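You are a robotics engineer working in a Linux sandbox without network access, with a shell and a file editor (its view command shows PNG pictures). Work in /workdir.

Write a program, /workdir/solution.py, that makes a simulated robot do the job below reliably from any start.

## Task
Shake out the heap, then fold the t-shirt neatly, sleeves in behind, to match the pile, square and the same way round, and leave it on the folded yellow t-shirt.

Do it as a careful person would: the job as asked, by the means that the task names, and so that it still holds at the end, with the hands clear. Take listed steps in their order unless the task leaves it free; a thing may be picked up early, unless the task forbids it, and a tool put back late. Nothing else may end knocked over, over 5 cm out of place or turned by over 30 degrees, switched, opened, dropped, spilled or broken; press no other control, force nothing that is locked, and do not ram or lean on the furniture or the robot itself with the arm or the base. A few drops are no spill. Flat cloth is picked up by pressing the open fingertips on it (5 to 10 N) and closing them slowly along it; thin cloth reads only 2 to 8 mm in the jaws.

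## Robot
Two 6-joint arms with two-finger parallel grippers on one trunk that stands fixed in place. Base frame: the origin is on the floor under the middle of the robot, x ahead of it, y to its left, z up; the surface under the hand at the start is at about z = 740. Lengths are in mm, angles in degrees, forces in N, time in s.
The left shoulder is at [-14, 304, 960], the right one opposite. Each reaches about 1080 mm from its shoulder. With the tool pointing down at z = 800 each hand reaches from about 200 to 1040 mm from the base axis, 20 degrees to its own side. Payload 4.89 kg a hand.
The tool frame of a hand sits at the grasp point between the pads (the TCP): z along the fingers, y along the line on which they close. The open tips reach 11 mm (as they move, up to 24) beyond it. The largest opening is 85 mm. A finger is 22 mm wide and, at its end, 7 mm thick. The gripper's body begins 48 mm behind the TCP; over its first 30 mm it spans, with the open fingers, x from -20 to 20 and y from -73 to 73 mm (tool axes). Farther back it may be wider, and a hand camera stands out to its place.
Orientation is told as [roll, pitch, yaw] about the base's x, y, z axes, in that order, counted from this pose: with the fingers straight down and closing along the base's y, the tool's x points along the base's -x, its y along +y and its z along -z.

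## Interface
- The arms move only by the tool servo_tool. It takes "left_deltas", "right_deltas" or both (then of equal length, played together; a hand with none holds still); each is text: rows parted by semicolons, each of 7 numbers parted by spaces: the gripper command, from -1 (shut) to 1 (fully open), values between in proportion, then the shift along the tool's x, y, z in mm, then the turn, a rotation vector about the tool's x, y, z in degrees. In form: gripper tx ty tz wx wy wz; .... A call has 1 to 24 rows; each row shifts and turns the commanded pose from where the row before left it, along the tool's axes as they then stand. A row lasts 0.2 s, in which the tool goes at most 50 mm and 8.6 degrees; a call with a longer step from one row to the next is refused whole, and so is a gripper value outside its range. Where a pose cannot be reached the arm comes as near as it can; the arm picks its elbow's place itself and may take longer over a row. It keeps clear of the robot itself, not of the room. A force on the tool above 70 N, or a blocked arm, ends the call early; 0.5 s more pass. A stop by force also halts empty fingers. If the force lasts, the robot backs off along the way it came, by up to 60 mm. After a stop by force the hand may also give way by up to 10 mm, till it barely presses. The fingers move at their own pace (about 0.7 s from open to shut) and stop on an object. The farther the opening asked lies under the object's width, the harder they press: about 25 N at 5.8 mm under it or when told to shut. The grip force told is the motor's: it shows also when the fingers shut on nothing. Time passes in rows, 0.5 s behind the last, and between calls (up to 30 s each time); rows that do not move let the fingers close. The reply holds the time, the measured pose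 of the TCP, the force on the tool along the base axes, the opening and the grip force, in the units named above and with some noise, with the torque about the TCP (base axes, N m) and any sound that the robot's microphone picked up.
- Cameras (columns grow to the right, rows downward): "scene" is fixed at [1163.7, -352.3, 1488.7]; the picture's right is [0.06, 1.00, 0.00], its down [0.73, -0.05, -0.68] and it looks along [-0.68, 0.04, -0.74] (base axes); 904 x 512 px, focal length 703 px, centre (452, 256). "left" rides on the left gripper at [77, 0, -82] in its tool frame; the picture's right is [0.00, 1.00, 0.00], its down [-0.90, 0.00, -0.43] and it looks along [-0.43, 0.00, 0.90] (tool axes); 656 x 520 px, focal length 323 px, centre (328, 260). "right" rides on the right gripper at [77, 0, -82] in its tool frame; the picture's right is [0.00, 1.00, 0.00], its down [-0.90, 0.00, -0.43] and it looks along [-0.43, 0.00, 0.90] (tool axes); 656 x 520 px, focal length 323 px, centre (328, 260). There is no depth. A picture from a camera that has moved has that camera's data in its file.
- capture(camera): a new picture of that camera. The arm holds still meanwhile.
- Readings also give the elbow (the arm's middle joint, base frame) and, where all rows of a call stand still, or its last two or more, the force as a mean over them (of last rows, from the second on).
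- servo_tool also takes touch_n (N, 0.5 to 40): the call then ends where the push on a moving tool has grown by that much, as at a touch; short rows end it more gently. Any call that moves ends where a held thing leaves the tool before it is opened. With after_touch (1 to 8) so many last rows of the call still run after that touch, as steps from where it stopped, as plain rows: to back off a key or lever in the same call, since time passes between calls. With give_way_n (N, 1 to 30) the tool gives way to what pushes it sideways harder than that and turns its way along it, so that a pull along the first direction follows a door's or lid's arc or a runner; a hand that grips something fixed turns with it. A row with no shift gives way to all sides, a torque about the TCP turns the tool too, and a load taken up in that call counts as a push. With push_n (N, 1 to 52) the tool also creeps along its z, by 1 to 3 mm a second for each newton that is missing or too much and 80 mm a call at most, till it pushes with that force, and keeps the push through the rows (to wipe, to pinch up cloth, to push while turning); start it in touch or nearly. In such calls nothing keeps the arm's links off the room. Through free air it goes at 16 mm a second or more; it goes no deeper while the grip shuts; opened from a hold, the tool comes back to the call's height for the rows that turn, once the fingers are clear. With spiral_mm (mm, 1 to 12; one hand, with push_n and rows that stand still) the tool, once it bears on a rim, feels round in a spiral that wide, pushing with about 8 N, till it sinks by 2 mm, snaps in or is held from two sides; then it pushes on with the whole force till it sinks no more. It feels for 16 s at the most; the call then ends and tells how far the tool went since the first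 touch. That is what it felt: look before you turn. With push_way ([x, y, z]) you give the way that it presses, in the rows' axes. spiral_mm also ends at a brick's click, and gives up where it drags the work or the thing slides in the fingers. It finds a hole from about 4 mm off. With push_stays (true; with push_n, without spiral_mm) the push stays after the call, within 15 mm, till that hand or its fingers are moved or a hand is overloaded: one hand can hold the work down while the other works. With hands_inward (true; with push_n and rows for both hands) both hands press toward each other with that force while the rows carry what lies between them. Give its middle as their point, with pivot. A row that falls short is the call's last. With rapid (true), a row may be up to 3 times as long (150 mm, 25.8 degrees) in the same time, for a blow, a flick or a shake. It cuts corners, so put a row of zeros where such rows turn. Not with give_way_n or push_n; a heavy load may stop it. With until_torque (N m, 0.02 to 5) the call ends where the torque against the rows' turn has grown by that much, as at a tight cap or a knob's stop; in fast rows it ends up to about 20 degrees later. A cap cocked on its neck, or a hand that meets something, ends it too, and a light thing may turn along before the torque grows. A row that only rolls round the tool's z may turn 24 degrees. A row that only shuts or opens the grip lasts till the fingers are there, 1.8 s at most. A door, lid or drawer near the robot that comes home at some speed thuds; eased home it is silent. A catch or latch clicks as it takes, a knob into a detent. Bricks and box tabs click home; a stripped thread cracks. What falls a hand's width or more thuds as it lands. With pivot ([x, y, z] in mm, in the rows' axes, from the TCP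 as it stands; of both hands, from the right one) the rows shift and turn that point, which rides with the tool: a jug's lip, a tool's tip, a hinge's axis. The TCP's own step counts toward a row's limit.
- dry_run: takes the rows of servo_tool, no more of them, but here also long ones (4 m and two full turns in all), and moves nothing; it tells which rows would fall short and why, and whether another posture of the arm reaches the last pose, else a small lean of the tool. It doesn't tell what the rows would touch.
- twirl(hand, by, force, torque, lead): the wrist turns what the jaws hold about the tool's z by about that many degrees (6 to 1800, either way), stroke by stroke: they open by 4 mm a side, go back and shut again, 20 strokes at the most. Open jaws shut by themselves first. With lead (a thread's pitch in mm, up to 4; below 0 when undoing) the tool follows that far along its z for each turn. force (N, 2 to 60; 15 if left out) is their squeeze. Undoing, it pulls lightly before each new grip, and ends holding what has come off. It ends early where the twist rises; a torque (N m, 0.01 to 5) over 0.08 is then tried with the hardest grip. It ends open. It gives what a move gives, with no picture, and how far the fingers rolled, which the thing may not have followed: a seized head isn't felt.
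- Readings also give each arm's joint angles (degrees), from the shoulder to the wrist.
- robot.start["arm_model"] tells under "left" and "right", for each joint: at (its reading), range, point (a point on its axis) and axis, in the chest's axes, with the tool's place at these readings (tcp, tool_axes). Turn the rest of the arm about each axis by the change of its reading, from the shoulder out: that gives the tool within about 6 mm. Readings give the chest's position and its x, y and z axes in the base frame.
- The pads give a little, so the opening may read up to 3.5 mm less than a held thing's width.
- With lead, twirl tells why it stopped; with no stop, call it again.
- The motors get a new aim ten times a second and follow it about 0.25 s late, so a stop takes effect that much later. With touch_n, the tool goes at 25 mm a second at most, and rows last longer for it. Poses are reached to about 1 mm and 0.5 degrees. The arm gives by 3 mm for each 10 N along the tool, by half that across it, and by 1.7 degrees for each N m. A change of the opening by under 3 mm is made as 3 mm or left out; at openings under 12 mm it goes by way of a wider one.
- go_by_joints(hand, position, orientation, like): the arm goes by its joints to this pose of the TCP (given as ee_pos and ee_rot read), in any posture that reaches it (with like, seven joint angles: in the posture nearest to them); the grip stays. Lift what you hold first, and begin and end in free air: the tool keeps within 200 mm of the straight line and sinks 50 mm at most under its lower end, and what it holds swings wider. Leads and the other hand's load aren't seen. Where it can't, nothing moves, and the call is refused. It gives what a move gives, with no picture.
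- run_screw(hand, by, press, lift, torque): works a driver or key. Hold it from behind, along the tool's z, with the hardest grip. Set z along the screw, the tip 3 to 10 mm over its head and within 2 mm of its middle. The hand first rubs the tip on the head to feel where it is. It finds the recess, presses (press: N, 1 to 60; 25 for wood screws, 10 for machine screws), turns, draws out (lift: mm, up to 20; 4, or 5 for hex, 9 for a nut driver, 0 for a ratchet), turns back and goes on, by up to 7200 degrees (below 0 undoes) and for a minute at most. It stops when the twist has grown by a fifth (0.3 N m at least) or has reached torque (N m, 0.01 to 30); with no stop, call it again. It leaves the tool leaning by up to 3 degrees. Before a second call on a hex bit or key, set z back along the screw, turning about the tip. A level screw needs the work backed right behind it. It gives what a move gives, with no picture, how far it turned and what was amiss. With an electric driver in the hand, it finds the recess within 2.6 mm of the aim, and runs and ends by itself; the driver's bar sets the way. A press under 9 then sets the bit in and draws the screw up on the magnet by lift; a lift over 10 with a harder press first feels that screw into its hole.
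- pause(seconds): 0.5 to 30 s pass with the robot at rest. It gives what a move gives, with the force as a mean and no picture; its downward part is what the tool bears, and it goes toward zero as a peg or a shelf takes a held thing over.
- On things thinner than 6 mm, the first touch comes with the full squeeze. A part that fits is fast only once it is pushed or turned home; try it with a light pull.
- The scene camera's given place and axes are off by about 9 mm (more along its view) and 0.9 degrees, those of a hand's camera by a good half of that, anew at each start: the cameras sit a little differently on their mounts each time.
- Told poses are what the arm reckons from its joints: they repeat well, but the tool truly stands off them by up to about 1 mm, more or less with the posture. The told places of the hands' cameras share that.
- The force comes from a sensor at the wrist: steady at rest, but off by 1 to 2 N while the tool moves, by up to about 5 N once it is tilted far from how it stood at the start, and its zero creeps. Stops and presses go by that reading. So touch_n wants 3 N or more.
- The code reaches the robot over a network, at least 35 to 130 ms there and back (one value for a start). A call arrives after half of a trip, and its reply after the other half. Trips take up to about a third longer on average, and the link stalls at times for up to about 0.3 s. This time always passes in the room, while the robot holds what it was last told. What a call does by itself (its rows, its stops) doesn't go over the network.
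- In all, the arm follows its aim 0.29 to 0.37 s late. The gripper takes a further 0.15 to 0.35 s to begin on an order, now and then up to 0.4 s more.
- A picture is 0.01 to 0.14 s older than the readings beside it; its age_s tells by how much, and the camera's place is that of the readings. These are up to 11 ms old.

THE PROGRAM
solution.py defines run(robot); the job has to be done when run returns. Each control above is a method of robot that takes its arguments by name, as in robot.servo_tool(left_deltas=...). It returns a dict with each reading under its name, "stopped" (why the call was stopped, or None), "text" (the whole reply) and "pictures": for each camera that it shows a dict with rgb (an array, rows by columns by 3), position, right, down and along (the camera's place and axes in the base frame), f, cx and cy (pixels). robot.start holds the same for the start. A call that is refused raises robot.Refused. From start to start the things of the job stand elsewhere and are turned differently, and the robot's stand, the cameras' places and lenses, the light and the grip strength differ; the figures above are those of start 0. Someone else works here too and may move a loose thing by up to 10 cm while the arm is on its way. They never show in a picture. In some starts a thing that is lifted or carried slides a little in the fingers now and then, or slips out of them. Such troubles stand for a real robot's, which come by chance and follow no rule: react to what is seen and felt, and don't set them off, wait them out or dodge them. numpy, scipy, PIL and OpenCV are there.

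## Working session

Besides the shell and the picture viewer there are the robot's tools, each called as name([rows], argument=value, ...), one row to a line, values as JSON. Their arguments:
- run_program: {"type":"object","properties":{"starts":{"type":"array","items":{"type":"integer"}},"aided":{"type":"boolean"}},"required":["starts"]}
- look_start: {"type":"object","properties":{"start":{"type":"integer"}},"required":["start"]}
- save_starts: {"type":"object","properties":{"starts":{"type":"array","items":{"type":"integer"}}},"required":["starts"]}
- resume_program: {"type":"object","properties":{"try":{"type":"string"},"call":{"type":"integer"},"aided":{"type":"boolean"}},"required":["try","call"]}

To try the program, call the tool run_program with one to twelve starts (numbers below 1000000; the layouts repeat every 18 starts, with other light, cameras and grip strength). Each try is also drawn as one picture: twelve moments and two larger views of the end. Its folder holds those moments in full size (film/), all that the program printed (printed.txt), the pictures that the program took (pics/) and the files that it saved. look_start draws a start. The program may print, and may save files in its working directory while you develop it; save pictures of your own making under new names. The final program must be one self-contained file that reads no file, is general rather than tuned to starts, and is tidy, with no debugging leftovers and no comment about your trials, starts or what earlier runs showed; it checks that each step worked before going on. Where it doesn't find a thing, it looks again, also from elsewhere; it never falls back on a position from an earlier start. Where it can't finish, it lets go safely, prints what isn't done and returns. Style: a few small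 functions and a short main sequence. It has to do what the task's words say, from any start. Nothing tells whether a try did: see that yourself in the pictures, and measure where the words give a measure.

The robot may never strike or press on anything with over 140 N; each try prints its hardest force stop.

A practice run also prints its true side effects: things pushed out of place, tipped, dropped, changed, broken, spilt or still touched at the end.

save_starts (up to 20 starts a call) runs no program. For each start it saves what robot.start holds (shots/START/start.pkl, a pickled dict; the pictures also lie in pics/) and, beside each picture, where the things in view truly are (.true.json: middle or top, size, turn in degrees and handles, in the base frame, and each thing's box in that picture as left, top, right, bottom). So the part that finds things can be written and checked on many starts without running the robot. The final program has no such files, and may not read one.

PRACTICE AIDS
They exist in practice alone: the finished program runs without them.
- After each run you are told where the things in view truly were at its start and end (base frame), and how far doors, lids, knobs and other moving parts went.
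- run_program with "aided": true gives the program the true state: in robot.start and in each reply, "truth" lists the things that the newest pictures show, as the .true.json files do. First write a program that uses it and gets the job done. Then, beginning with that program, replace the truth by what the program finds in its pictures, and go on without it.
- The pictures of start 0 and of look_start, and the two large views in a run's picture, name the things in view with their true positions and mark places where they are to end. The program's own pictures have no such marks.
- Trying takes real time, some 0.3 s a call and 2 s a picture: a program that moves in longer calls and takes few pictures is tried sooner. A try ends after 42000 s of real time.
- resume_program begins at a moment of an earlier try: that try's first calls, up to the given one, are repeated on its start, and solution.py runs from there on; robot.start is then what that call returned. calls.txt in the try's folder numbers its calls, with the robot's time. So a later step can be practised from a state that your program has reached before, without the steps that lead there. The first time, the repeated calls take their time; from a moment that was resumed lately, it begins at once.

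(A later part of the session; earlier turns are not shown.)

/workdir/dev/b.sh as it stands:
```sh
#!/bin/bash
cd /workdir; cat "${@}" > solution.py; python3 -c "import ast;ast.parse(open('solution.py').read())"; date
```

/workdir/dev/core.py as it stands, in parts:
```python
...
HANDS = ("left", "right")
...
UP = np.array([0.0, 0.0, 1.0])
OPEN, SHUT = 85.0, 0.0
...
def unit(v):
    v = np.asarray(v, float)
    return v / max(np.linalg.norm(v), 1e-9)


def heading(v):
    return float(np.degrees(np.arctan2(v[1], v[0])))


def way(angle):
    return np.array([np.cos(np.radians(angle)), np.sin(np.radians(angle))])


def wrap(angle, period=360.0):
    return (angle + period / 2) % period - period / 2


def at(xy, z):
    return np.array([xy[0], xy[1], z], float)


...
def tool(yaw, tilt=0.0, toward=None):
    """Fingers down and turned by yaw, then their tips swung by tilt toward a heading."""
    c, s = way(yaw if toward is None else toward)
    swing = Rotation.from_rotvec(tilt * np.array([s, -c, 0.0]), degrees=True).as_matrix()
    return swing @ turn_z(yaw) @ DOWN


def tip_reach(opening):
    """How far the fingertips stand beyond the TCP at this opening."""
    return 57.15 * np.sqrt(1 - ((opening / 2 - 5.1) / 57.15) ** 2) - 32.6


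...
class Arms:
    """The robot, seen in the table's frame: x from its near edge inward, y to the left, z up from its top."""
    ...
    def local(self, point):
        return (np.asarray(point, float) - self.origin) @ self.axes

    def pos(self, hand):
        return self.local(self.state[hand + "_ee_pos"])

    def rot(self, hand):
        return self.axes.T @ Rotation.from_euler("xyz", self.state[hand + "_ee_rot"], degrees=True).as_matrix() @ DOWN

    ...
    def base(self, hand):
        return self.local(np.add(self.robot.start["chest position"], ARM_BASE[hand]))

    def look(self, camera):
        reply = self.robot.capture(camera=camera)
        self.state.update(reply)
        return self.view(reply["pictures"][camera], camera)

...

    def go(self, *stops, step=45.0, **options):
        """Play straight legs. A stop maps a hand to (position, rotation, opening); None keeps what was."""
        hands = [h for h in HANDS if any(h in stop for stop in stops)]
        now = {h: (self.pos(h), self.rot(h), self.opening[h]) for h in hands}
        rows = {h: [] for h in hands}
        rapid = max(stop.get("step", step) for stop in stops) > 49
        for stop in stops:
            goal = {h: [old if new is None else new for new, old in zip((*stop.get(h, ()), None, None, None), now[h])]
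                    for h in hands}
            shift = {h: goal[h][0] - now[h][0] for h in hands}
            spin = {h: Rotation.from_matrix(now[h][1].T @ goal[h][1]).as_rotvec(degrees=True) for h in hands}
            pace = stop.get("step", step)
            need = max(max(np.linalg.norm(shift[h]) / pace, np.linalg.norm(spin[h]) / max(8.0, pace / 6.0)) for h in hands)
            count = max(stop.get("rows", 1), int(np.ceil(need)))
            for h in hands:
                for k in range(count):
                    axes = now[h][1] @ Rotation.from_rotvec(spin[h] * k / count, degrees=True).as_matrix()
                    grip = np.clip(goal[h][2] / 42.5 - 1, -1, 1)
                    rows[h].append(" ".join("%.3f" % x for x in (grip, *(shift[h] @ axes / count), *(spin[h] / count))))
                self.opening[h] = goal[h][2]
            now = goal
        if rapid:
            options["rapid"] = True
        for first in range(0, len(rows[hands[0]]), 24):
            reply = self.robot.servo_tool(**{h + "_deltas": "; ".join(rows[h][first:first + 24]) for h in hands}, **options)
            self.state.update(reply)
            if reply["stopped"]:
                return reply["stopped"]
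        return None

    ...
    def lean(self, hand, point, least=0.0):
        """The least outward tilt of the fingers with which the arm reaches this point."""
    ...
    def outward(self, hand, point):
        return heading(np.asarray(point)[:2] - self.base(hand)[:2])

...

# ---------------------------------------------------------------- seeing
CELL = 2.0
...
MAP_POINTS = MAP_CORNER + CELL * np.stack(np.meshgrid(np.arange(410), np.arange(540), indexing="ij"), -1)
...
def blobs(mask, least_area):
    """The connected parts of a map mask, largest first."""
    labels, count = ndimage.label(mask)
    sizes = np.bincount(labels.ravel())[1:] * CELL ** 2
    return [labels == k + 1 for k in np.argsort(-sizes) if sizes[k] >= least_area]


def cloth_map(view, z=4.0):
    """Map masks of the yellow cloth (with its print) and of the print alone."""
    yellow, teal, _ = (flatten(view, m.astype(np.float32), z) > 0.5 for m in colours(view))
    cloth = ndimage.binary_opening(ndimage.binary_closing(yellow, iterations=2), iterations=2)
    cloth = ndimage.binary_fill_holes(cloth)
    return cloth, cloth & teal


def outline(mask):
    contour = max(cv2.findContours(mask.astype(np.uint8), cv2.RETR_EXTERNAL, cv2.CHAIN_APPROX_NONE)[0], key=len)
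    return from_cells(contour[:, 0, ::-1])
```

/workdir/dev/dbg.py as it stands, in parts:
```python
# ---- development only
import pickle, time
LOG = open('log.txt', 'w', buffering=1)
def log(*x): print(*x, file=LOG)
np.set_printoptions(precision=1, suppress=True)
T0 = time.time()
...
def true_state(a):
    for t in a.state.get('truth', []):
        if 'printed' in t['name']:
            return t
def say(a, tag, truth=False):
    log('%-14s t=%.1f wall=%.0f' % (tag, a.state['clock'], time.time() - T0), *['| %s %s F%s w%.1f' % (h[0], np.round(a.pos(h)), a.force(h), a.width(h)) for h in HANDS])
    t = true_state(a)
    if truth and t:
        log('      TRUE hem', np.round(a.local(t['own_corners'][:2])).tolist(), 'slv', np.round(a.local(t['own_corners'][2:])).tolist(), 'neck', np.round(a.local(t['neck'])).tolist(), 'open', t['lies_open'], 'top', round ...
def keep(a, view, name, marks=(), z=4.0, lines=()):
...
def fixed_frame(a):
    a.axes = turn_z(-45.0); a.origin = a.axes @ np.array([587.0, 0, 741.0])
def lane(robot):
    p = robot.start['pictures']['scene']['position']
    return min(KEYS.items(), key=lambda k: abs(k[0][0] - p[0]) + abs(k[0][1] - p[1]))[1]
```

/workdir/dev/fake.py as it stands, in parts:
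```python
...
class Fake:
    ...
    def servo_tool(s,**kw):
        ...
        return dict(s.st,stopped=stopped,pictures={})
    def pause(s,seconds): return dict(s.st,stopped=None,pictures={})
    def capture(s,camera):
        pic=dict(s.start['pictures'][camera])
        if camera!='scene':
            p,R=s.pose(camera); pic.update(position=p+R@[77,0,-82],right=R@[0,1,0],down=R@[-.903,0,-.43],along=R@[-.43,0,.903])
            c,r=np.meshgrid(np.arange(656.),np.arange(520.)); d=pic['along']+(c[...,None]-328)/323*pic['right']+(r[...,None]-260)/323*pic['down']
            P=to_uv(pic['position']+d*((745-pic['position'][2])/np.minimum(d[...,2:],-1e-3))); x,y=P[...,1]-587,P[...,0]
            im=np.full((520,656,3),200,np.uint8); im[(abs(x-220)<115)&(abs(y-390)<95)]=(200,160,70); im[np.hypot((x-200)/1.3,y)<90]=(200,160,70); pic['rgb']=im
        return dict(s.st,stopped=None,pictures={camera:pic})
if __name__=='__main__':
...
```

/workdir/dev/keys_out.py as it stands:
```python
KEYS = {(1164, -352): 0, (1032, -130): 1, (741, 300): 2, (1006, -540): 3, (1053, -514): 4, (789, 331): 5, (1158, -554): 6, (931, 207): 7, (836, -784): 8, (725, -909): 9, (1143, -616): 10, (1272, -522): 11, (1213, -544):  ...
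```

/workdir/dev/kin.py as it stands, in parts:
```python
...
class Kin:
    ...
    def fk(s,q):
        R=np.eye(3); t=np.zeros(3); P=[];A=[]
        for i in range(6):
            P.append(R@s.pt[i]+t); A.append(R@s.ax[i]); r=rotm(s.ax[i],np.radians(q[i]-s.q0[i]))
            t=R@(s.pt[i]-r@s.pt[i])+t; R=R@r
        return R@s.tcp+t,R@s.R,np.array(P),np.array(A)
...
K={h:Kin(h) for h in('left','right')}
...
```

View /workdir/dev/m0.png

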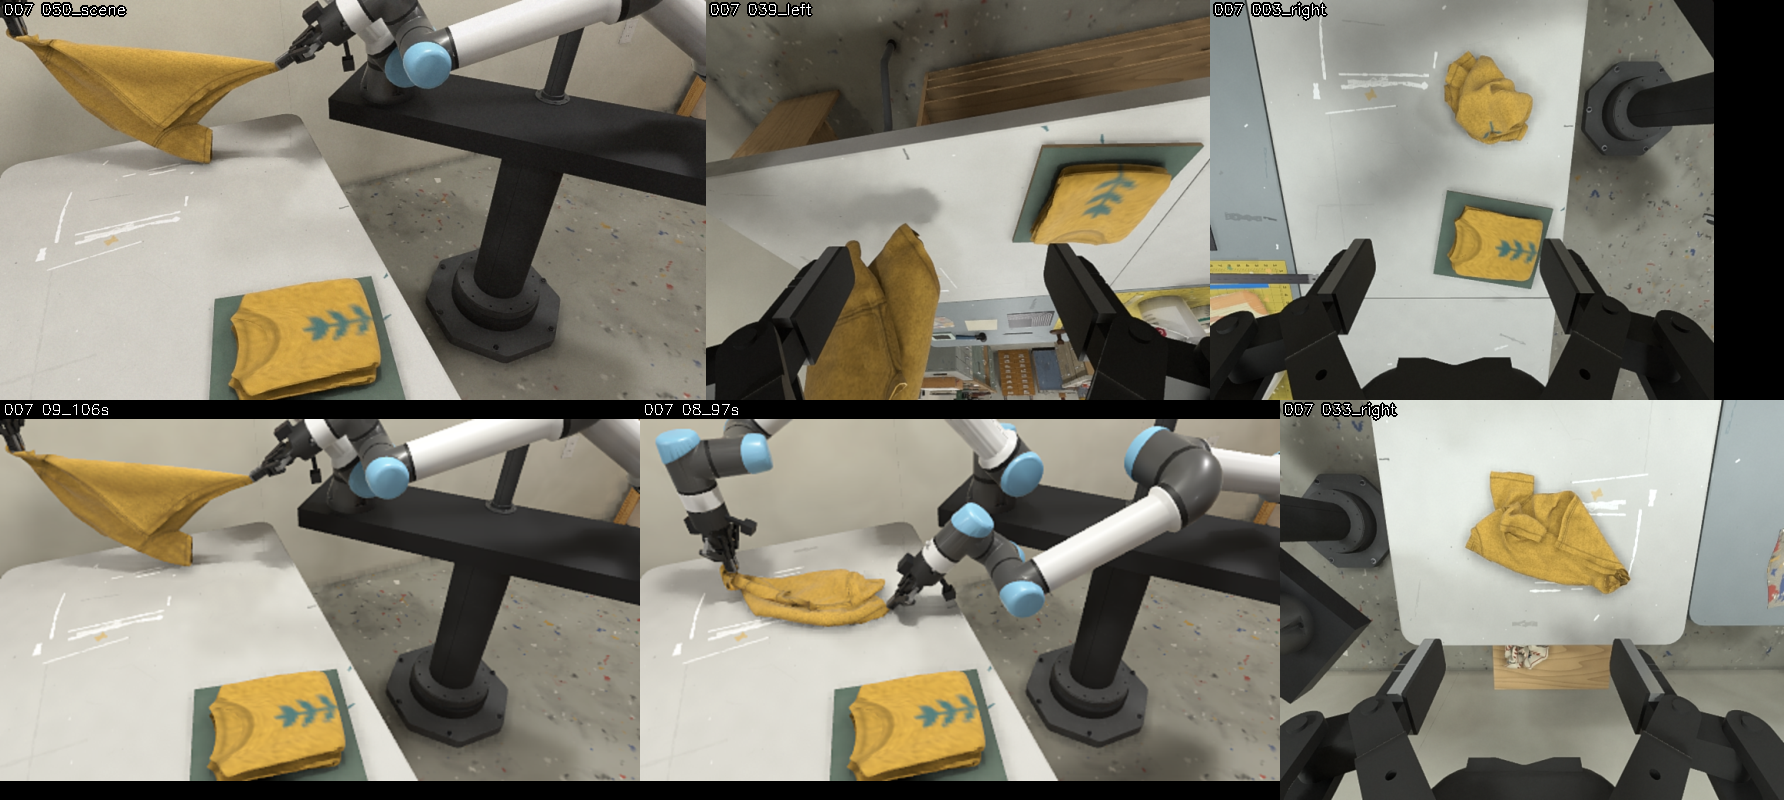

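```bash
cd /workdir; which gcc cc g++ clang tcc rustc go 2>/dev/null; cat dev/kin.py; 
python3 - <<'E'
import re
s=open('dev/dbg.py').read()
s=s.replace("import pickle, time\n","import pickle, time\nLOG = open('log.txt', 'w', buffering=1)\ndef log(*x): print(*x, file=LOG)\n")
s=s.replace("    print('%-14s","    log('%-14s").replace("        print('      TRUE","        log('      TRUE")
open('dev/dbg.py','w').write(s)
E
cat > dev/x1.py <<'E'


def dry(a, goal, n=4):
    rows = {}
    for h, (p, R) in goal.items():
        R0 = a.rot(h); spin = Rotation.from_matrix(R0.T @ R).as_rotvec(degrees=True); shift = p - a.pos(h)
        rows[h + '_deltas'] = '; '.join(' '.join('%.3f' % x for x in (1, *(shift @ (R0 @ Rotation.from_rotvec(spin * k / n, degrees=True).as_matrix()) / n), *(spin / n))) for k in range(n))
    try:
        return a.robot.dry_run(**rows)['text']
    except a.robot.Refused as e:
        return 'REFUSED ' + str(e)


def run(robot):
    a = Arms(robot); fixed_frame(a)
    log(a.go({"left": (np.array([0.0, 100, 300]), tool(-19, 55)), "right": (np.array([300.0, -100, 350]), tool(-19))}))
    log(a.state['text'])
    for z in (25, 250, 480):
        for y in (-250, -200, -150, -100, -50, 0, 100, 200):
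            for r in (940, 990, 1030):
                x = np.sqrt(r * r - (y - 339) ** 2) - 842
                p = np.array([x, y, z])
                for dyaw in (0, -25):
                    t = a.lean("left", p, 20)
                    t = 75 if t is None else t + 2
                    R = tool(a.outward("left", p) + dyaw, t)
                    q = at(p[:2] + 230 * way(-19), z)
                    log('Q', z, y, r, round(x), dyaw, t, '::', dry(a, {"left": (p, R), "right": (q, tool(-19, a.lean("right", q) or 0, a.outward("right", q)))}).replace('\n', ' | ')[:420])
E
dev/b.sh dev/core.py dev/keys_out.py dev/dbg.py dev/x1.py
```

```text
import pickle, numpy as np
from scipy.spatial.transform import Rotation as Rot
exec(open('/workdir/dev/lib0.py').read())
ST=pickle.load(open('/workdir/shots/0/start.pkl','rb'))
J=[0,1,3,4,5,6]
def rotm(a,t):
    K=np.array([[0,-a[2],a[1]],[a[2],0,-a[0]],[-a[1],a[0],0]]); return np.eye(3)+np.sin(t)*K+(1-np.cos(t))*K@K
class Kin:
    def __init__(s,h):
        m=ST['arm_model'][h]; c=np.array([0,0,960.])
        s.q0=np.array(m['at'])[J]; s.rng=np.array(m['range'])[J]; s.pt=np.array(m['point'])[J]+c; s.ax=np.array(m['axis'])[J]
        s.tcp=np.array(m['tcp'])+c; s.R=np.array(m['tool_axes']).T
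    def fk(s,q):
        R=np.eye(3); t=np.zeros(3); P=[];A=[]
        for i in range(6):
            P.append(R@s.pt[i]+t); A.append(R@s.ax[i]); r=rotm(s.ax[i],np.radians(q[i]-s.q0[i]))
            t=R@(s.pt[i]-r@s.pt[i])+t; R=R@r
        return R@s.tcp+t,R@s.R,np.array(P),np.array(A)
    def ik(s,p,R,q=None,n=60):
        q=(s.q0 if q is None else q).copy()
        for _ in range(n):
            p1,R1,P,A=s.fk(q); e=np.r_[p-p1,200*Rot.from_matrix(R@R1.T).as_rotvec()]
            if np.linalg.norm(e)<.3: break
            Jm=np.vstack([np.cross(A,p1-P).T,200*A.T]); dq=Jm.T@np.linalg.solve(Jm@Jm.T+100*np.eye(6),e)
            dq*=min(1,.3/np.abs(dq).max()); q=np.clip(q+np.degrees(dq),s.rng[:,0],s.rng[:,1])
        return q,np.linalg.norm(e)
K={h:Kin(h) for h in('left','right')}
def ray(p,c,r): 
    d=np.asarray(p['along'])+(c-p['cx'])/p['f']*np.asarray(p['right'])+(r-p['cy'])/p['f']*np.asarray(p['down']); return np.asarray(p['position']),d
def hit(p,c,r,z): o,d=ray(p,c,r); return o+d*(z-o[2])/d[2]
if False:
    p=ST['pictures']['scene']
    for c,r in[(330,187),(400,135)]: print('wall',to_uv(hit(p,c,r,0)))
    for c,r in[(0,275),(225,148),(265,152),(795,512)]: print('table',to_uv(hit(p,c,r,740)))
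    for z in (745,800,900,1100,1300,1400,1450):
      for tilt in (0,30,45,60,75,90,110):
        out=[]
        for u in (-250,-150,0,150,300):
            best=0;q=None
            for v in range(400,1000,10):
                P=uv(u,v,z); yaw=np.degrees(np.arctan2(P[1]-420,P[0]-60))
                q,e=K['left'].ik(P,down(yaw,tilt),q)
                if e<1 and q[2]>12: best=v
                elif best: break
            out.append(best)
        print(z,tilt,out)
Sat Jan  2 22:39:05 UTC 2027
```

run_program(starts=[0])

```text
start 0: the program ran to its end; ended at 10 s after 145 calls; force stops 0; side effects: none; picture: runs/008_start0/film.png
truly, at the start (base frame, mm): yellow pile top [809.0, -281.0, 791.0], turned -128.0 degrees; yellow printed t-shirt middle [572.0, -533.0, 770.0], its own corners (two of the hem, then the upper outer ends) [[627.0, -577.0, 742.0], [584.0, -543.0, 741.0], [618.0, -435.0, 741.0], [561.0, -629.0, 741.0]], the middle of its top edge [529.0, -453.0, 744.0], 20% lying open; folded yellow t-shirt middle [802.0, -282.0, 780.0], turned -127.0 degrees
truly, at the end (base frame, mm): yellow pile top [809.0, -281.0, 791.0], turned -128.0 degrees; yellow printed t-shirt middle [572.0, -533.0, 770.0], its own corners (two of the hem, then the upper outer ends) [[627.0, -577.0, 742.0], [584.0, -543.0, 741.0], [618.0, -435.0, 741.0], [561.0, -629.0, 741.0]], the middle of its top edge [529.0, -453.0, 744.0], 20% lying open; folded yellow t-shirt middle [802.0, -282.0, 780.0], turned -127.0 degrees; folded yellow t-shirt middle [817.0, -283.0, 759.0], turned -130.0 degrees; stock board middle [809.0, -281.0, 744.0], turned -128.0 degrees
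```

```bash
cd /workdir; head -22 runs/008_start0/log.txt | cut -c1-500; grep '^Q' runs/008_start0/log.txt | sed 's/.*:: //' | sed 's/[0-9.-]\+/N/g' | sort | uniq -c | sort -rn | cut -c1-420 | head
```

```text
None
clock: 2.9
left_ee_pos: [485.5, -344.2, 1041.8]
left_ee_rot: [0.5, -55.0, -64.4]
left_contact_force: [1.7, 0.4, -0.8]
left_ft_torque: [-0.11, 0.11, -0.17]
left_grip_width: 85.1
left_grasp_force: 0.1
left_joint angles: [48.6, 38.4, 0.0, 81.2, 173.6, 77.6, -9.2]
left_elbow: [229.1, 216.9, 1293.1]
right_ee_pos: [556.9, -698.1, 1090.6]
right_ee_rot: [0.2, 0.0, -64.1]
right_contact_force: [-0.3, -0.1, 0.2]
right_ft_torque: [0.01, -0.06, 0.0]
right_grip_width: 85.1
right_grasp_force: 0.0
right_joint angles: [-42.9, 8.7, 0.0, 88.3, 97.0, 89.8, 21.2]
right_elbow: [112.0, -459.0, 1380.1]
left joints allow a turn about the tool's z of: [160.0, -180.0]
right joints allow a turn about the tool's z of: [150.0, -190.0]
chest position: [-0.1, 0.2, 960.2]
chest axes: [[1.0, 0.0, 0.0], [0.0, 1.0, -0.0001], [0.0, 0.0001, 1.0]]
     98 every row is in reach
      9 left hand would fall short: row N (row N: the arm would meet the other arm; short by N mm and N degrees; no clear posture reaches the last pose from here) | right hand would fall short: row N (row N: the arm would meet the other arm; short by N mm and N degrees; another posture of the arm reaches the last pose)
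      7 left hand would fall short: row N, N (row N: the arm would meet the other arm; short by N mm and N degrees; no clear posture reaches the last pose from here) | right hand would fall short: row N (row N: the arm would meet the other arm; short by N mm and N degrees; another posture of the arm reaches the last pose)
      7 left hand would fall short: row N (row N: the arm would meet the other arm; short by N mm and N degrees; no clear posture reaches the last pose from here; it does with the tool turned by [N, N, N] degrees about the base axes) | right hand would fall short: row N (row N: the arm would meet the other arm; short by N mm and N degrees; another posture of the arm reaches the last pose)
      6 left hand would fall short: row N, N (row N: the arm would meet the other arm; short by N mm and N degrees; no clear posture reaches the last pose from here) | right hand would fall short: row N, N (row N: the arm would meet the other arm; short by N mm and N degrees; another posture of the arm reaches the last pose)
      5 left hand would fall short: row N (row N: the arm would meet the other arm; short by N mm and N degrees; no clear posture reaches the last pose from here; it does with the tool turned by [N, N, N] degrees about the base axes)
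      5 left hand would fall short: row N (row N: the arm would meet the other arm; short by N mm and N degrees; no clear posture reaches the last pose from here)
      3 left hand would fall short: row N, N (row N: the arm would meet the other arm; short by N mm and N degrees; no clear posture reaches the last pose from here; it does with the tool turned by [N, N, N] degrees about the base axes)
      2 left hand would fall short: row N (row N: the arm would meet the other arm; short by N mm and N degrees; another posture of the arm reaches the last pose) | right hand would fall short: row N (row N: the arm would meet the other arm; short by N mm and N degrees; another posture of the arm reaches the last pose)
      1 left hand would fall short: row N, N (row N: the arm would meet the other arm; short by N mm and N degrees; no clear posture reaches the last pose from here; it does with the tool turned by [N, N, N] degrees about the base axes) | right hand would fall short: row N (row N: the arm would meet the other arm; short by N mm and N degrees; another posture of the arm reaches the last pose)
```

```bash
cd /workdir; grep '^Q' runs/008_start0/log.txt | python3 -c "
import sys,re
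rows={}
for l in sys.stdin:
    h,t=l.split('::'); _,z,y,r,x,dy,tilt=h.split()
    m=re.search(r'short by ([0-9.]+)',t)
    res='ok' if 'every row' in t else ('ARM' if 'other arm' in t else 'far')+m.group(1)
    rows.setdefault((z,y),[]).append('x%s/%s/t%d:%s'%(x,dy,float(tilt),res))
for k,v in rows.items(): print(k,'  '.join('%-20s'%s for s in v))
"
```

```text
('25', '-250') x-109/0/t22:ARM13.0   x-109/-25/t22:ok      x-46/0/t25:ARM101.0   x-46/-25/t25:ARM64.0  x3/0/t40:ARM93.0      x3/-25/t40:ARM19.0  
('25', '-200') x-72/0/t22:ARM68.0    x-72/-25/t22:ARM24.0  x-12/0/t25:ARM61.0    x-12/-25/t25:ARM13.0  x36/0/t40:ARM40.0     x36/-25/t40:ok      
('25', '-150') x-39/0/t22:ARM23.0    x-39/-25/t22:ARM67.0  x19/0/t25:ARM7.0      x19/-25/t25:ARM17.0   x65/0/t40:ok          x65/-25/t40:ok      
('25', '-100') x-11/0/t22:ARM43.0    x-11/-25/t22:ok       x45/0/t25:ok          x45/-25/t25:ok        x90/0/t40:ok          x90/-25/t40:ok      
('25', '-50') x14/0/t22:ok          x14/-25/t22:ok        x68/0/t25:ok          x68/-25/t25:ok        x112/0/t40:ok         x112/-25/t40:ok     
('25', '0') x35/0/t22:ok          x35/-25/t22:ok        x88/0/t25:ok          x88/-25/t25:ok        x131/0/t40:ok         x131/-25/t40:ok     
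('25', '100') x67/0/t22:ok          x67/-25/t22:ok        x119/0/t25:ok         x119/-25/t25:ok       x160/0/t40:ok         x160/-25/t40:ok     
('25', '200') x88/0/t22:ok          x88/-25/t22:ok        x138/0/t25:ok         x138/-25/t25:ok       x179/0/t40:ok         x179/-25/t40:ok     
('250', '-250') x-109/0/t22:ARM65.0   x-109/-25/t22:ARM55.0  x-46/0/t32:ARM45.0    x-46/-25/t32:ARM81.0  x3/0/t45:ARM28.0      x3/-25/t45:ARM58.0  
('250', '-200') x-72/0/t22:ARM12.0    x-72/-25/t22:ARM57.0  x-12/0/t32:ARM73.0    x-12/-25/t32:ARM18.0  x36/0/t45:ARM77.0     x36/-25/t45:ok      
('250', '-150') x-39/0/t22:ARM25.0    x-39/-25/t22:ok       x19/0/t32:ARM16.0     x19/-25/t32:ok        x65/0/t45:ARM23.0     x65/-25/t45:ok      
('250', '-100') x-11/0/t22:ok         x-11/-25/t22:ok       x45/0/t32:ok          x45/-25/t32:ok        x90/0/t45:ok          x90/-25/t45:ok      
('250', '-50') x14/0/t22:ok          x14/-25/t22:ok        x68/0/t32:ok          x68/-25/t32:ok        x112/0/t45:ok         x112/-25/t45:ok     
('250', '0') x35/0/t22:ok          x35/-25/t22:ok        x88/0/t32:ok          x88/-25/t32:ok        x131/0/t45:ok         x131/-25/t45:ok     
('250', '100') x67/0/t22:ok          x67/-25/t22:ok        x119/0/t32:ok         x119/-25/t32:ok       x160/0/t45:ok         x160/-25/t45:ok     
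('250', '200') x88/0/t22:ok          x88/-25/t22:ok        x138/0/t32:ok         x138/-25/t32:ok       x179/0/t45:ok         x179/-25/t45:ok     
('480', '-250') x-109/0/t42:ARM6.0    x-109/-25/t42:ARM57.0  x-46/0/t56:ARM82.0    x-46/-25/t56:ARM11.0  x3/0/t75:ARM29.0      x3/-25/t75:ARM5.0   
('480', '-200') x-72/0/t42:ARM68.0    x-72/-25/t42:ARM89.0  x-12/0/t56:ARM45.0    x-12/-25/t56:ARM19.0  x36/0/t75:ARM84.0     x36/-25/t75:ok      
('480', '-150') x-39/0/t42:ARM21.0    x-39/-25/t42:ARM23.0  x19/0/t56:ARM8.0      x19/-25/t56:ok        x65/0/t75:ARM39.0     x65/-25/t75:ok      
('480', '-100') x-11/0/t42:ARM35.0    x-11/-25/t42:ok       x45/0/t56:ARM26.0     x45/-25/t56:ok        x90/0/t75:ok          x90/-25/t75:ok      
('480', '-50') x14/0/t42:ok          x14/-25/t42:ok        x68/0/t56:ok          x68/-25/t56:ok        x112/0/t75:ok         x112/-25/t75:ok     
('480', '0') x35/0/t42:ok          x35/-25/t42:ok        x88/0/t56:ok          x88/-25/t56:ok        x131/0/t75:ok         x131/-25/t75:ok     
('480', '100') x67/0/t42:ok          x67/-25/t42:ok        x119/0/t56:ok         x119/-25/t56:ok       x160/0/t74:ok         x160/-25/t74:ok     
('480', '200') x88/0/t42:ok          x88/-25/t42:ok        x138/0/t56:ok         x138/-25/t56:ok       x179/0/t74:ok         x179/-25/t74:ok     
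```

```bash
cd /workdir; python3 - <<'E'
s=open('dev/core.py').read()
a=s.index("    def go(self, *stops"); b=s.index("# ---------------------------------------------------------------- seeing")
s=s[:a]+'''    def rows(self, stops, step):
        """The rows of straight legs. A stop maps a hand to (position, rotation, opening); None keeps what was."""
        hands = [h for h in HANDS if any(h in stop for stop in stops)]
        now = {h: (self.pos(h), self.rot(h), self.opening[h]) for h in hands}
        rows = {h: [] for h in hands}
        for stop in stops:
            goal = {h: [old if new is None else new for new, old in zip((*stop.get(h, ()), None, None, None), now[h])]
                    for h in hands}
            shift = {h: goal[h][0] - now[h][0] for h in hands}
            spin = {h: Rotation.from_matrix(now[h][1].T @ goal[h][1]).as_rotvec(degrees=True) for h in hands}
            pace = stop.get("step", step)
            need = max(max(np.linalg.norm(shift[h]) / pace, np.linalg.norm(spin[h]) / max(8.0, pace / 6.0)) for h in hands)
            count = max(stop.get("rows", 1), int(np.ceil(need)))
            for h in hands:
                for k in range(count):
                    axes = now[h][1] @ Rotation.from_rotvec(spin[h] * k / count, degrees=True).as_matrix()
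                    rows[h].append((goal[h][2] / 42.5 - 1, *(shift[h] @ axes / count), *(spin[h] / count)))
            now = goal
        return {h: np.array(rows[h]) for h in hands}

    def go(self, *stops, step=45.0, **options):
        """Play the legs; tells why the robot stopped early, if it did."""
        rows = self.rows(stops, step)
        if any(np.linalg.norm(r[:, 1:4], axis=1).max() > 49.9 or np.linalg.norm(r[:, 4:], axis=1).max() > 8.5
               for r in rows.values()):
            options["rapid"] = True
        for first in range(0, max(map(len, rows.values())), 24):
            part = {h: r[first:first + 24] for h, r in rows.items()}
            self.state.update(self.robot.servo_tool(**{h + "_deltas": as_text(r) for h, r in part.items()}, **options))
            self.opening.update({h: (r[-1, 0] + 1) * 42.5 for h, r in part.items()})
            if self.state["stopped"]:
                return self.state["stopped"]
        return None

    def can(self, *stops):
        """Would the arms get through these legs?"""
        rows = self.rows([{h: stop[h] for h in HANDS if h in stop} for stop in stops], 140.0)
        return "fall short" not in self.robot.dry_run(**{h + "_deltas": as_text(r[:24]) for h, r in rows.items()})["text"]

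    def move(self, hand, position=None, rotation=None, opening=None, **options):
        return self.go({hand: (position, rotation, opening)}, **options)

    def reaches(self, hand, point, rotation):
        """Is this pose within the arm's length?"""
        wrist = point - WRIST_DROP * rotation[:, 2] - self.base(hand)
        radius = max(np.linalg.norm(wrist[:2]), WRIST_SIDE + 1)
        ahead = way(heading(wrist) + WRIST_HAND[hand] * np.degrees(np.arcsin(WRIST_SIDE / radius)))
        link = WRIST_OUT * unit([-rotation[2, 2], rotation[:2, 2] @ ahead])
        return np.hypot(wrist[:2] @ ahead - link[0], wrist[2] - link[1]) <= ARM_SPAN

    def toward(self, hand, point):
        """The heading in which the fingers lean; the left wrist keeps away from the right shoulder."""
        outward = heading(np.asarray(point)[:2] - self.base(hand)[:2])
        return outward - (np.interp(point[1], (-190, -20), (28, 0)) if hand == "left" else 0)

    def lean(self, hand, point, yaw=None):
        """The least tilt of the fingers with which the arm reaches this point."""
        toward = self.toward(hand, point)
        least = np.interp(point[1], (-150, 0), (42, 20)) if hand == "left" else 0.0
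        return next((tilt for tilt in np.arange(least, 80.0, 2.0)
                     if self.reaches(hand, point, tool(toward if yaw is None else yaw, tilt, toward))), 80.0)

    def pose(self, hand, point, yaw=None):
        toward = self.toward(hand, point)
        return point, tool(toward if yaw is None else yaw, self.lean(hand, point, yaw), toward)


def as_text(rows):
    return "; ".join(" ".join("%.3f" % x for x in row) for row in rows)


ARM_BASE = {"left": (60.0, 420.0, 0.0), "right": (60.0, -420.0, 0.0)}
ARM_SPAN, WRIST_SIDE, WRIST_OUT, WRIST_DROP = 798.0, 127.0, 100.0, 242.0
WRIST_HAND = {"left": -1, "right": -1}


'''+s[b:]
open('dev/core.py','w').write(s)
E
python3 - <<'E'
exec(open('/workdir/dev/kin.py').read())
np.set_printoptions(precision=1,suppress=True)
for h in K:
    p,R,P,A=K[h].fk(K[h].q0); print(h); print(P); print(A.round(2)); print(p, K[h].rng.T)
    w=p-242*R[:,2]-P[0]; n=A[1]; ahead=np.cross(n,[0,0,1]); ahead*=np.sign(ahead@w)
    print('wrist heading',np.degrees(np.arctan2(w[1],w[0])),'plane',np.degrees(np.arctan2(ahead[1],ahead[0])))
E
grep -h -E "^tail|^pinched|^trailed" runs/007_start{0,1,2,3,4,5,11}/printed.txt | cut -c1-170 | awk '/^pinched/{print $1,$2,$NF} /^tail/{print}' | head -70
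```

```text
left
[[  60.   420.   960. ]
 [ -14.5  303.8  960. ]
 [ 212.3  314.1 1342.5]
 [ 541.5  102.9 1316.1]
 [ 472.9   -4.  1316.1]
 [ 557.1  -57.9 1216.1]]
[[ 0.   0.  -1. ]
 [ 0.5  0.8  0. ]
 [ 0.5  0.8  0. ]
 [-0.5 -0.8  0. ]
 [ 0.8 -0.5 -0. ]
 [ 0.   0.   1. ]]
[ 557.   -57.9 1074. ] [[-170.  -95.    2.  -66. -170. -175.]
 [ 170.  112.  164.  273.  170.  175.]]
wrist heading -43.87065042542314 plane -32.66981780161242
right
[[  60.  -420.   960. ]
 [ 155.6 -320.5  960. ]
 [   0.7 -353.3 1375.6]
 [ 276.3 -618.1 1288.8]
 [ 364.3 -526.5 1288.8]
 [ 436.4 -595.7 1188.7]]
[[ 0.   0.   1. ]
 [ 0.7  0.7  0. ]
 [ 0.7  0.7  0. ]
 [-0.7 -0.7  0. ]
 [-0.7  0.7  0. ]
 [-0.   0.  -1. ]]
[ 436.3 -595.5 1046.6] [[-170.  -95.    2.  -66. -170. -175.]
 [ 170.  112.  164.  273.  170.  175.]]
wrist heading -25.041870044108773 plane -43.8533460077433
pinched t=17.8 w8.3
tail [164.  32.] short by 83.10124940358837 tilt None inward -27.627191915767835
pinched t=44.4 w8.0
tail [228. -42.] short by 173.72096393237038 tilt None inward -19.066188238113817
pinched t=72.4 w8.0
tail [134. -32.] short by 85.42644566126833 tilt None inward -16.427105323615702
pinched t=97.0 w7.0
tail [180. -32.] short by 126.41274577393325 tilt None inward -19.997663376137837
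pinched t=18.1 w7.2
tail [176.  76.] short by 73.81774570530872 tilt None inward -56.462997831318226
pinched t=38.1 w3.4
tail [204.  42.] short by 114.20160537372762 tilt None inward -43.44861854704394
pinched t=62.5 w4.9
tail [172. -12.] short by 110.20488358563537 tilt None inward -7.559710866498814
pinched t=85.8 w4.2
tail [204.  38.] short by 116.0175673726858 tilt None inward -33.25959865187069
pinched t=19.7 w7.6
tail [206. -58.] short by 161.38266839605905 tilt None inward -24.361155211220222
pinched t=45.0 w5.1
tail [138. -88.] short by 114.41393974343642 tilt None inward -25.844999466681045
pinched t=74.7 w4.4
tail [176. -18.] short by 116.49285268082612 tilt None inward -32.46746363429851
pinched t=101.0 w5.1
tail [196. -80.] short by 162.4603941484454 tilt None inward -4.819303032806381
pinched t=13.7 w4.3
tail [180.  36.] short by 95.54139179164407 tilt None inward -43.08637456667992
pinched t=35.3 w2.3
tail [200.  60.] short by 102.46575028166231 tilt None inward -42.62416857571142
pinched t=57.1 w3.5
tail [224.  46.] short by 130.2057738585368 tilt None inward -28.403562542162415
pinched t=77.4 w4.3
tail [134.  20.] short by 61.818939674811894 tilt 45.0 inward -13.689805885498918
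pinched t=19.2 w7.2
tail [154. -52.] short by 112.32638613982662 tilt None inward 2.350443813555737
pinched t=41.5 w3.6
tail [144.  -8.] short by 83.44073890940288 tilt None inward -45.56876800931019
pinched t=67.8 w2.4
tail [210. -18.] short by 146.78707450323063 tilt None inward -36.766024611130184
pinched t=93.6 w5.2
tail [160.  16.] short by 86.80107130266765 tilt None inward -31.400458433344358
pinched t=13.7 w4.3
tail [174.  68.] short by 75.66765665484837 tilt None inward -35.27242144859839
pinched t=40.8 w4.1
tail [258.  60.] short by 154.14412868458766 tilt None inward -18.056204030576254
pinched t=62.7 w3.5
tail [158. 102.] short by 45.97587527668989 tilt 43.0 inward -50.91747577713763
pinched t=89.8 w3.5
tail [158.  32.] short by 77.75521025845816 tilt None inward -30.273479334208453
pinched t=18.2 w7.5
tail [194. -52.] short by 147.96664710736133 tilt None inward -28.579017958820945
pinched t=42.8 w4.4
tail [100. -32.] short by 55.13222383886382 tilt 36.0 inward -6.883721588808903
pinched t=63.0 w4.4
```

```bash
cd /workdir; sed -i 's/WRIST_HAND = {"left": -1, "right": -1}/WRIST_HAND = {"left": 1, "right": -1}/' dev/core.py
cat >> dev/dbg.py <<'E'
class Spy:
    def __init__(s, robot): s.r = robot; s.start = robot.start; s.Refused = robot.Refused; s.n = 0; s.t = 0
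    def __getattr__(s, name):
        def call(**kw):
            s.n += 1; r = getattr(s.r, name)(**kw)
            if name == 'dry_run':
                if 'fall short' in r['text']: log('   #%d DRY' % s.n, r['text'][:300])
                return r
            extra = [l for l in r.get('text', '').split('\n') if not l.startswith(('clock', 'left_', 'right_', 'left joints', 'right joints', 'chest', 'picture')) and l.strip()]
            rows = max([len(v.split(';')) for k, v in kw.items() if k.endswith('deltas')] + [0])
            if name != 'capture' and (r.get('stopped') or extra or r['clock'] - s.t > rows * 0.2 + 2.5):
                log('   #%d' % s.n, name, 'rows', rows, 'took %.1f' % (r['clock'] - s.t), 'STOP' if r.get('stopped') else '', str(r.get('stopped') or '')[:200], ' / '.join(extra)[:300])
            s.t = r['clock']; return r
        return call
E
sed -i "s/    log('%-14s t=%.1f wall=%.0f' % (tag, /    log('%-14s #%d t=%.1f wall=%.0f' % (tag, getattr(a.robot, 'n', 0), /" dev/dbg.py
cat > dev/p2.py <<'E'


FAST = 100.0
PARK = (np.array([-130.0, 200.0, 260.0]), tool(-10, 25), OPEN)
CLOSE = [30.0, 15.0, 0.0, 0.0]


def yaw_of(a, hand):
    return heading(a.rot(hand)[:, 1]) - 90 if heading(a.rot(hand)[:, 1]) > -90 else heading(a.rot(hand)[:, 1]) + 270


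def overview(a, centre=(320.0, -50.0), height=480.0):
    yaw = 90.0 if yaw_of(a, "right") > 0 else -90.0
    spot = at(np.asarray(centre) + 62 * way(yaw), height)
    rise = {h: (a.pos(h) + UP * max(0, 110 - a.pos(h)[2]),) for h in HANDS}
    a.go({**rise, "step": 50}, {"right": (spot, tool(yaw, -11), OPEN), "left": PARK}, step=FAST)
    return a.look("right")


def find_shirt(a, view):
    cloth, _ = cloth_map(view)
    parts = blobs(cloth & ~a.pile & (MAP_POINTS[..., 0] > -60) & (MAP_POINTS[..., 0] < 700) & (MAP_POINTS[..., 1] > -370), 3000)
    return parts[0] if parts else None


def inward_at(mask, tip):
    points = MAP_POINTS[mask]
    return unit(points[np.linalg.norm(points - tip, axis=1) < 35].mean(0) - tip)


def corner_of(mask, score):
    edge = outline(mask)
    tip = edge[np.argmax(score(edge))]
    return tip, inward_at(mask, tip)


def grip(a, hand, xy, along):
    """The tool's rotation for a pinch whose ridge runs along this heading, as far as the arm allows."""
    point = at(xy, 20)
    if hand == "right":
        options = [y for y in wrap(along, 180) + np.array([-180, 0, 180]) if -125 <= y <= 115]
        yaw = min(options, key=lambda y: abs(y + 15))
        return a.pose(hand, point, yaw)[1]
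    toward = a.toward(hand, point)
    yaw = toward + np.clip(wrap(along - toward, 180), -20, 15 if xy[1] > -60 else 0)
    return tool(yaw, next((t for t in np.arange(a.lean(hand, point), 62, 2) if a.reaches(hand, point, tool(yaw, t))), 62))


def left_takes(a, xy):
    return xy[0] > 5 and xy[1] > -195 and xy[0] > np.interp(xy[1], (-195, -80), (30, 5)) and a.lean("left", at(xy, 20)) <= 54


def pinch(a, picks, opening=45.0, others={}):
    def pose(hand, lift):
        xy, rotation = picks[hand]
        low = 11 * abs(rotation[2, 0]) + opening / 2 * abs(rotation[2, 1])
        return at(xy, low + lift) - rotation[:, 2] * tip_reach(opening)
    a.go({**{h: (pose(h, 70), picks[h][1], opening) for h in picks}, "step": FAST, **others}, {**{h: (pose(h, 13),) for h in picks}, "step": 30})
    for h in picks:
        a.move(h, pose(h, -8), step=5, touch_n=5)
    say(a, 'touch')
    a.go(*[{h: (None, None, w) for h in picks} for w in CLOSE])
    say(a, 'pinched')


def hang_and_trail(a, foot, toward, length=500.0):
    here = a.pos("right")
    top = at(foot, length + 30)
    a.go({"right": (here + UP * 40,), "step": 25}, {"right": (at(here[:2] * 0.7 + top[:2] * 0.3, 380), tool((toward + yaw_of(a, "right")) / 2)), "step": 70}, {"right": (top + UP * 40, tool(toward)), "step": 70},
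         {"right": (top - UP * 20,), "step": 140}, {"right": (top + UP * 100,), "step": 140}, {"right": (top - UP * 20,), "step": 140}, {"right": (top + UP * 100,), "step": 140}, {"right": (top,), "step": 50})
    spot = at(foot + way(toward) * 10, 170)
    a.go({"right": (at(foot + way(toward) * 170, length - 210),)},
         {"right": (at(foot + way(toward) * 375, 90),), "left": a.pose("left", spot)})


def pair(a, xy, z, line, span):
    far = at(xy + way(line) * span, z)
    toward = a.toward("left", xy)
    return {"left": a.pose("left", at(xy, z), (toward + line + a.twist["left"]) / 2), "right": a.pose("right", far, np.clip(line + a.twist["right"], -125, 115))}


def lay(a, start, end, line, depth, most, swing=0.0, name=''):
    gap = a.pos("right") - a.pos("left"); span = np.linalg.norm(gap)
    a.twist = {h: np.clip(wrap(yaw_of(a, h) - heading(gap)), -90, 90) for h in HANDS}; a.twist["left"] = np.clip(a.twist["left"], -30, 30)
    first = start + unit(end - start) * swing
    slack = min(span, most - 70)
    if a.go({**{h: (a.pos(h) + UP * 40,) for h in HANDS}, "step": 25}, {**pair(a, (a.pos("left")[:2] + first) / 2, depth / 2 + 60, (heading(gap) + line) / 2, slack), "step": 60}, {**pair(a, first, depth + 30, line, slack), "step": 60}):
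        say(a, 'LIFT FAILED')
    a.go(pair(a, first, depth + 30, line, most), step=8, touch_n=3.5)
    span = np.linalg.norm(a.pos("right") - a.pos("left")) - 5
    a.look("scene"); say(a, 'taut %.0f' % span, True)
    shake = [{**pair(a, first, depth + dz, line, span - 10), "step": 140} for dz in (90, -10, 90)]
    a.go(*shake, {**pair(a, first, depth + 25, line, span), "step": 40})
    if swing:
        legs = [{**pair(a, start, depth + 20, line, span), "step": 140, "rows": 3}]
    else:
        legs = []
    legs += [{**pair(a, (start + end) / 2, depth * 0.47, line, span), "step": 140, "rows": 3 if swing else 5}, {**pair(a, end, 38, line, span), "step": 140, "rows": 4 if swing else 5}]
    a.can(*legs); a.go(*legs)
    say(a, 'laid')
    a.go({h: (None, None, 55) for h in HANDS})
    a.go({h: (a.pos(h) - 25 * a.rot(h)[:, 2] + UP * 60,) for h in HANDS})
    view = overview(a); keep(a, view, name); say(a, name, True)
    return view


def true_pair(a, shirt, kind):
    t = true_state(a); edge = outline(shirt); own = a.local(t['own_corners'])[:, :2]
    near = lambda p: np.argmin(np.linalg.norm(edge - p, axis=1))
    if kind == 'shoulders':
        neck = a.local(t['neck'])[:2]; k = near(neck); ring = np.roll(edge, -k, 0); far = np.linalg.norm(ring - neck, axis=1) > 112
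        tips = [ring[np.argmax(far)], ring[::-1][np.argmax(far[::-1])]]
    else:
        tips = [edge[near(p)] for p in (own[:2] if kind == 'hem' else own[2:])]
    return sorted(tips, key=lambda p: np.linalg.norm(p - [-842, 200]))


def take_pair(a, view, kind, across=False):
    for attempt in range(3):
        shirt = find_shirt(a, view); tips = true_pair(a, shirt, kind); ins = [inward_at(shirt, p) for p in tips]
        spots = [p + (24 if across else 14) * n for p, n in zip(tips, ins)]
        keep(a, view, kind, tips + spots)
        if left_takes(a, spots[0]):
            picks = {h: (s, grip(a, h, s, heading(n) + (90 if across else 0))) for h, s, n in zip(HANDS, spots, ins)}
            if a.can({h: (at(s, 25), r) for h, (s, r) in picks.items()}):
                pinch(a, picks); return True
        goal = np.array([np.interp(np.clip(spots[0][1], -100, 130), (-100, 130), (80, 130)), np.clip(spots[0][1], -100, 130)])
        pinch(a, {"right": (spots[0], grip(a, "right", spots[0], heading(ins[0])))})
        a.go({"right": (a.pos("right") + UP * 12,), "step": 12}, {"right": (at(goal, 38),), "step": 30}); a.move("right", None, None, 55)
        view = overview(a); say(a, 'dragged', True)


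def run(robot):
    global CLOSE
    a = Arms(Spy(robot)); fixed_frame(a); L = lane(robot); log('lane', L)
    CLOSE = [[22.0, 0.0], [0.0], [30.0, 15.0, 0.0]][L % 3]
    view = overview(a, (270, 120), 520); keep(a, view, 'survey')
    parts = blobs(cloth_map(view)[0], 8000)
    pile = max(parts[:2], key=lambda m: MAP_POINTS[m][:, 1].mean())
    a.pile = ndimage.binary_dilation(pile, iterations=12) | (MAP_POINTS[..., 1] > 300)
    view = overview(a, (200, 0), 330)
    shirt = find_shirt(a, view)
    anchor = MAP_POINTS[shirt].mean(0)
    foot, toward = np.array([60.0, 95.0]), -25.0
    for attempt in range(4):
        tip, inward = corner_of(shirt, lambda e: np.linalg.norm(e - anchor, axis=1))
        spot = tip + 12 * inward
        keep(a, view, 'pick', [tip, spot]); say(a, 'pick', True)
        pinch(a, {"right": (spot, grip(a, "right", spot, heading(inward)))})
        hang_and_trail(a, foot, toward)
        view = a.look("left"); say(a, 'trailed', True)
        tail = find_shirt(a, view); anchor = a.pos("right")[:2]
        if tail is not None:
            tip, inward = corner_of(tail, lambda e: np.linalg.norm(e - anchor, axis=1))
            spot = tip + 12 * inward
            keep(a, view, 'tail', [tip, spot])
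            long = np.linalg.norm(tip - anchor)
            log('tail', tip, 'long', long, 'tilt', a.lean("left", at(spot, 20)), 'inward', heading(inward))
            if (attempt or long > 345) and left_takes(a, spot):
                pinch(a, {"left": (spot, grip(a, "left", spot, heading(inward)))})
                break
        a.go({"right": (at(anchor + way(toward) * 50, 40),), "left": PARK, "step": 70}, {"right": (None, None, 60), "rows": 1})
        view = overview(a)
        shirt = find_shirt(a, view)
    else:
        return
    view = lay(a, np.array([30.0, 160.0]), np.array([50.0, -165.0]), 5, 300, 550, name='diag')
    up, down = (np.array([55.0, -170.0]), np.array([135.0, 165.0])), (np.array([135.0, 200.0]), np.array([50.0, -185.0]))
    if L % 2 == 0:
        if not take_pair(a, view, 'sleeves'): return
        view = lay(a, *up, -12, 370, 500, swing=100, name='tee')
        if not take_pair(a, view, 'hem'): return
        view = lay(a, *up, -12, 420, 340, swing=160, name='flat')
    else:
        if not take_pair(a, view, 'shoulders', L % 4 == 3): return
        view = lay(a, *up, -12, 410, 270, swing=160, name='flat')
        if not take_pair(a, view, 'shoulders', L % 4 == 3): return
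        view = lay(a, *(down if L % 3 else up), -12, 410, 270, swing=160, name='flat2')
    view = overview(a, (260, -50), 380); keep(a, view, 'close')
E
python3 - <<'E'
s=open('/workdir/dev/fake.py').read()
s=s.replace("    def pause(","""    def dry_run(s,**kw): return dict(text='every row is in reach',stopped=None)
    def pause(""")
s=s.replace("        return dict(s.st,stopped=None,pictures={camera:pic})","""        B=lambda x,y:list(uv(y,x+587,741))
        s.st['truth']=[dict(name='printed',own_corners=[B(90,20),B(300,-20),B(100,-30),B(310,30)],neck=B(200,90),lies_open=.5,top_z=760)]
        return dict(s.st,stopped=None,pictures={camera:pic})""")
open('/workdir/dev/fake.py','w').write(s)
E
dev/b.sh dev/core.py dev/keys_out.py dev/dbg.py dev/p2.py; python3 dev/fake.py 0; cut -c1-150 /tmp/fk/log.txt | grep -v TRUE; python3 dev/fake.py 1 3
```

```text
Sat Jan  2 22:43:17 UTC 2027
lane 0Traceback (most recent call last):
  File "/workdir/dev/fake.py", line 36, in <module>
    for st in sys.argv[1:]: g['run'](Fake(int(st)))
                            ~~~~~~~~^^^^^^^^^^^^^^^
  File "<string>", line 425, in run
  File "<string>", line 304, in overview
  File "<string>", line 140, in go
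  File "<string>", line 279, in call
  File "/workdir/dev/fake.py", line 16, in servo_tool
    assert np.linalg.norm(r[1:4])<=50*m and np.linalg.norm(r[4:])<=8.6*m and abs(r[0])<=1,r
           ^^^^^^^^^^^^^^^^^^^^^^^^^^^^^^^^^^^^^^^^^^^^^^^^^^^^^^^^^^^^^^^^^^^^^^^^^^^^^^
AssertionError: [1. 0. 0. 0. 0. 0. 0.]
Traceback (most recent call last):
  File "/workdir/dev/fake.py", line 36, in <module>
    for st in sys.argv[1:]: g['run'](Fake(int(st)))
                            ~~~~~~~~^^^^^^^^^^^^^^^
  File "<string>", line 425, in run
  File "<string>", line 304, in overview
  File "<string>", line 140, in go
  File "<string>", line 279, in call
  File "/workdir/dev/fake.py", line 16, in servo_tool
    assert np.linalg.norm(r[1:4])<=50*m and np.linalg.norm(r[4:])<=8.6*m and abs(r[0])<=1,r
           ^^^^^^^^^^^^^^^^^^^^^^^^^^^^^^^^^^^^^^^^^^^^^^^^^^^^^^^^^^^^^^^^^^^^^^^^^^^^^^
AssertionError: [1. 0. 0. 0. 0. 0. 0.]
```

```bash
cd /workdir; sed -i 's|rows\[h\].append((goal\[h\]\[2\] / 42.5 - 1,|rows[h].append((np.clip(goal[h][2] / 42.5 - 1, -1, 1),|' dev/core.py
dev/b.sh dev/core.py dev/keys_out.py dev/dbg.py dev/p2.py; python3 dev/fake.py 0; cut -c1-150 /tmp/fk/log.txt | grep -v TRUE; python3 dev/fake.py 1 3
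```

```text
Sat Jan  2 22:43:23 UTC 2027
lane 0
pick           #4 t=3.0 wall=0 | l [-130.  200.  260.] F[0. 0. 0.] w85.0 | r [200.  62. 330.] F[0. 0. 0.] w85.0
touch          #6 t=6.8 wall=0 | l [-130.  200.  260.] F[0. 0. 0.] w85.0 | r [304.   7.  14.] F[0. 0. 0.] w45.0
pinched        #7 t=7.8 wall=0 | l [-130.  200.  260.] F[0. 0. 0.] w85.0 | r [304.   7.  14.] F[0. 0. 0.] w3.0
trailed        #10 t=15.2 wall=0 | l [ 69.  91. 170.] F[0. 0. 0.] w85.0 | r [400. -63.  90.] F[0. 0. 0.] w3.0
tail [86. 18.] long 324.2721658950874 tilt 24.0 inward -14.456270167460476
pick           #13 t=18.6 wall=0 | l [-130.  200.  260.] F[0. 0. 0.] w85.0 | r [ 320. -112.  480.] F[0. 0. 0.] w85.0
touch          #15 t=22.2 wall=0 | l [-130.  200.  260.] F[0. 0. 0.] w85.0 | r [98. 13. 14.] F[0. 0. 0.] w45.0
pinched        #16 t=23.2 wall=0 | l [-130.  200.  260.] F[0. 0. 0.] w85.0 | r [98. 13. 14.] F[0. 0. 0.] w3.0
trailed        #19 t=30.4 wall=0 | l [ 69.  91. 170.] F[0. 0. 0.] w85.0 | r [400. -63.  90.] F[0. 0. 0.] w3.0
tail [88. 26.] long 324.44624467123157 tilt 24.0 inward -21.073276896713192
touch          #21 t=33.4 wall=0 | l [91. 25. 16.] F[0. 0. 0.] w45.0 | r [400. -63.  90.] F[0. 0. 0.] w3.0
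pinched        #22 t=34.4 wall=0 | l [91. 25. 16.] F[0. 0. 0.] w3.0 | r [400. -63.  90.] F[0. 0. 0.] w3.0
taut 545       #26 t=43.4 wall=1 | l [ 30. 160. 330.] F[0. 0. 0.] w3.0 | r [578. 208. 330.] F[0. 0. 0.] w3.0
laid           #29 t=47.6 wall=1 | l [  50. -165.   38.] F[0. 0. 0.] w3.0 | r [ 593. -118.   38.] F[0. 0. 0.] w3.0
diag           #33 t=51.4 wall=1 | l [-130.  200.  260.] F[0. 0. 0.] w85.0 | r [ 320. -112.  480.] F[0. 0. 0.] w85.0
touch          #37 t=57.0 wall=1 | l [ 94. -26.  16.] F[0. 0. 0.] w45.0 | r [297.  24.  14.] F[0. 0. 0.] w45.0
pinched        #38 t=58.0 wall=1 | l [ 94. -26.  16.] F[0. 0. 0.] w3.0 | r [297.  24.  14.] F[0. 0. 0.] w3.0
taut 495       #42 t=69.0 wall=1 | l [ 78. -73. 400.] F[0. 0. 0.] w3.0 | r [ 567. -177.  400.] F[0. 0. 0.] w3.0
laid           #45 t=73.2 wall=1 | l [135. 165.  38.] F[0. 0. 0.] w3.0 | r [619.  62.  38.] F[0. 0. 0.] w3.0
tee            #49 t=77.0 wall=1 | l [-130.  200.  260.] F[0. 0. 0.] w85.0 | r [320.  12. 480.] F[0. 0. 0.] w85.0
touch          #53 t=82.6 wall=1 | l [91. 19. 16.] F[0. 0. 0.] w45.0 | r [297. -19.  14.] F[0. 0. 0.] w45.0
pinched        #54 t=83.6 wall=1 | l [91. 19. 16.] F[0. 0. 0.] w3.0 | r [297. -19.  14.] F[0. 0. 0.] w3.0
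taut 335       #57 t=90.2 wall=1 | l [ 92. -14. 450.] F[0. 0. 0.] w3.0 | r [425. -85. 450.] F[0. 0. 0.] w3.0
laid           #60 t=94.4 wall=1 | l [135. 165.  38.] F[0. 0. 0.] w3.0 | r [463.  95.  38.] F[0. 0. 0.] w3.0
flat           #64 t=98.0 wall=1 | l [-130.  200.  260.] F[0. 0. 0.] w85.0 | r [ 320. -112.  480.] F[0. 0. 0.] w85.0
```

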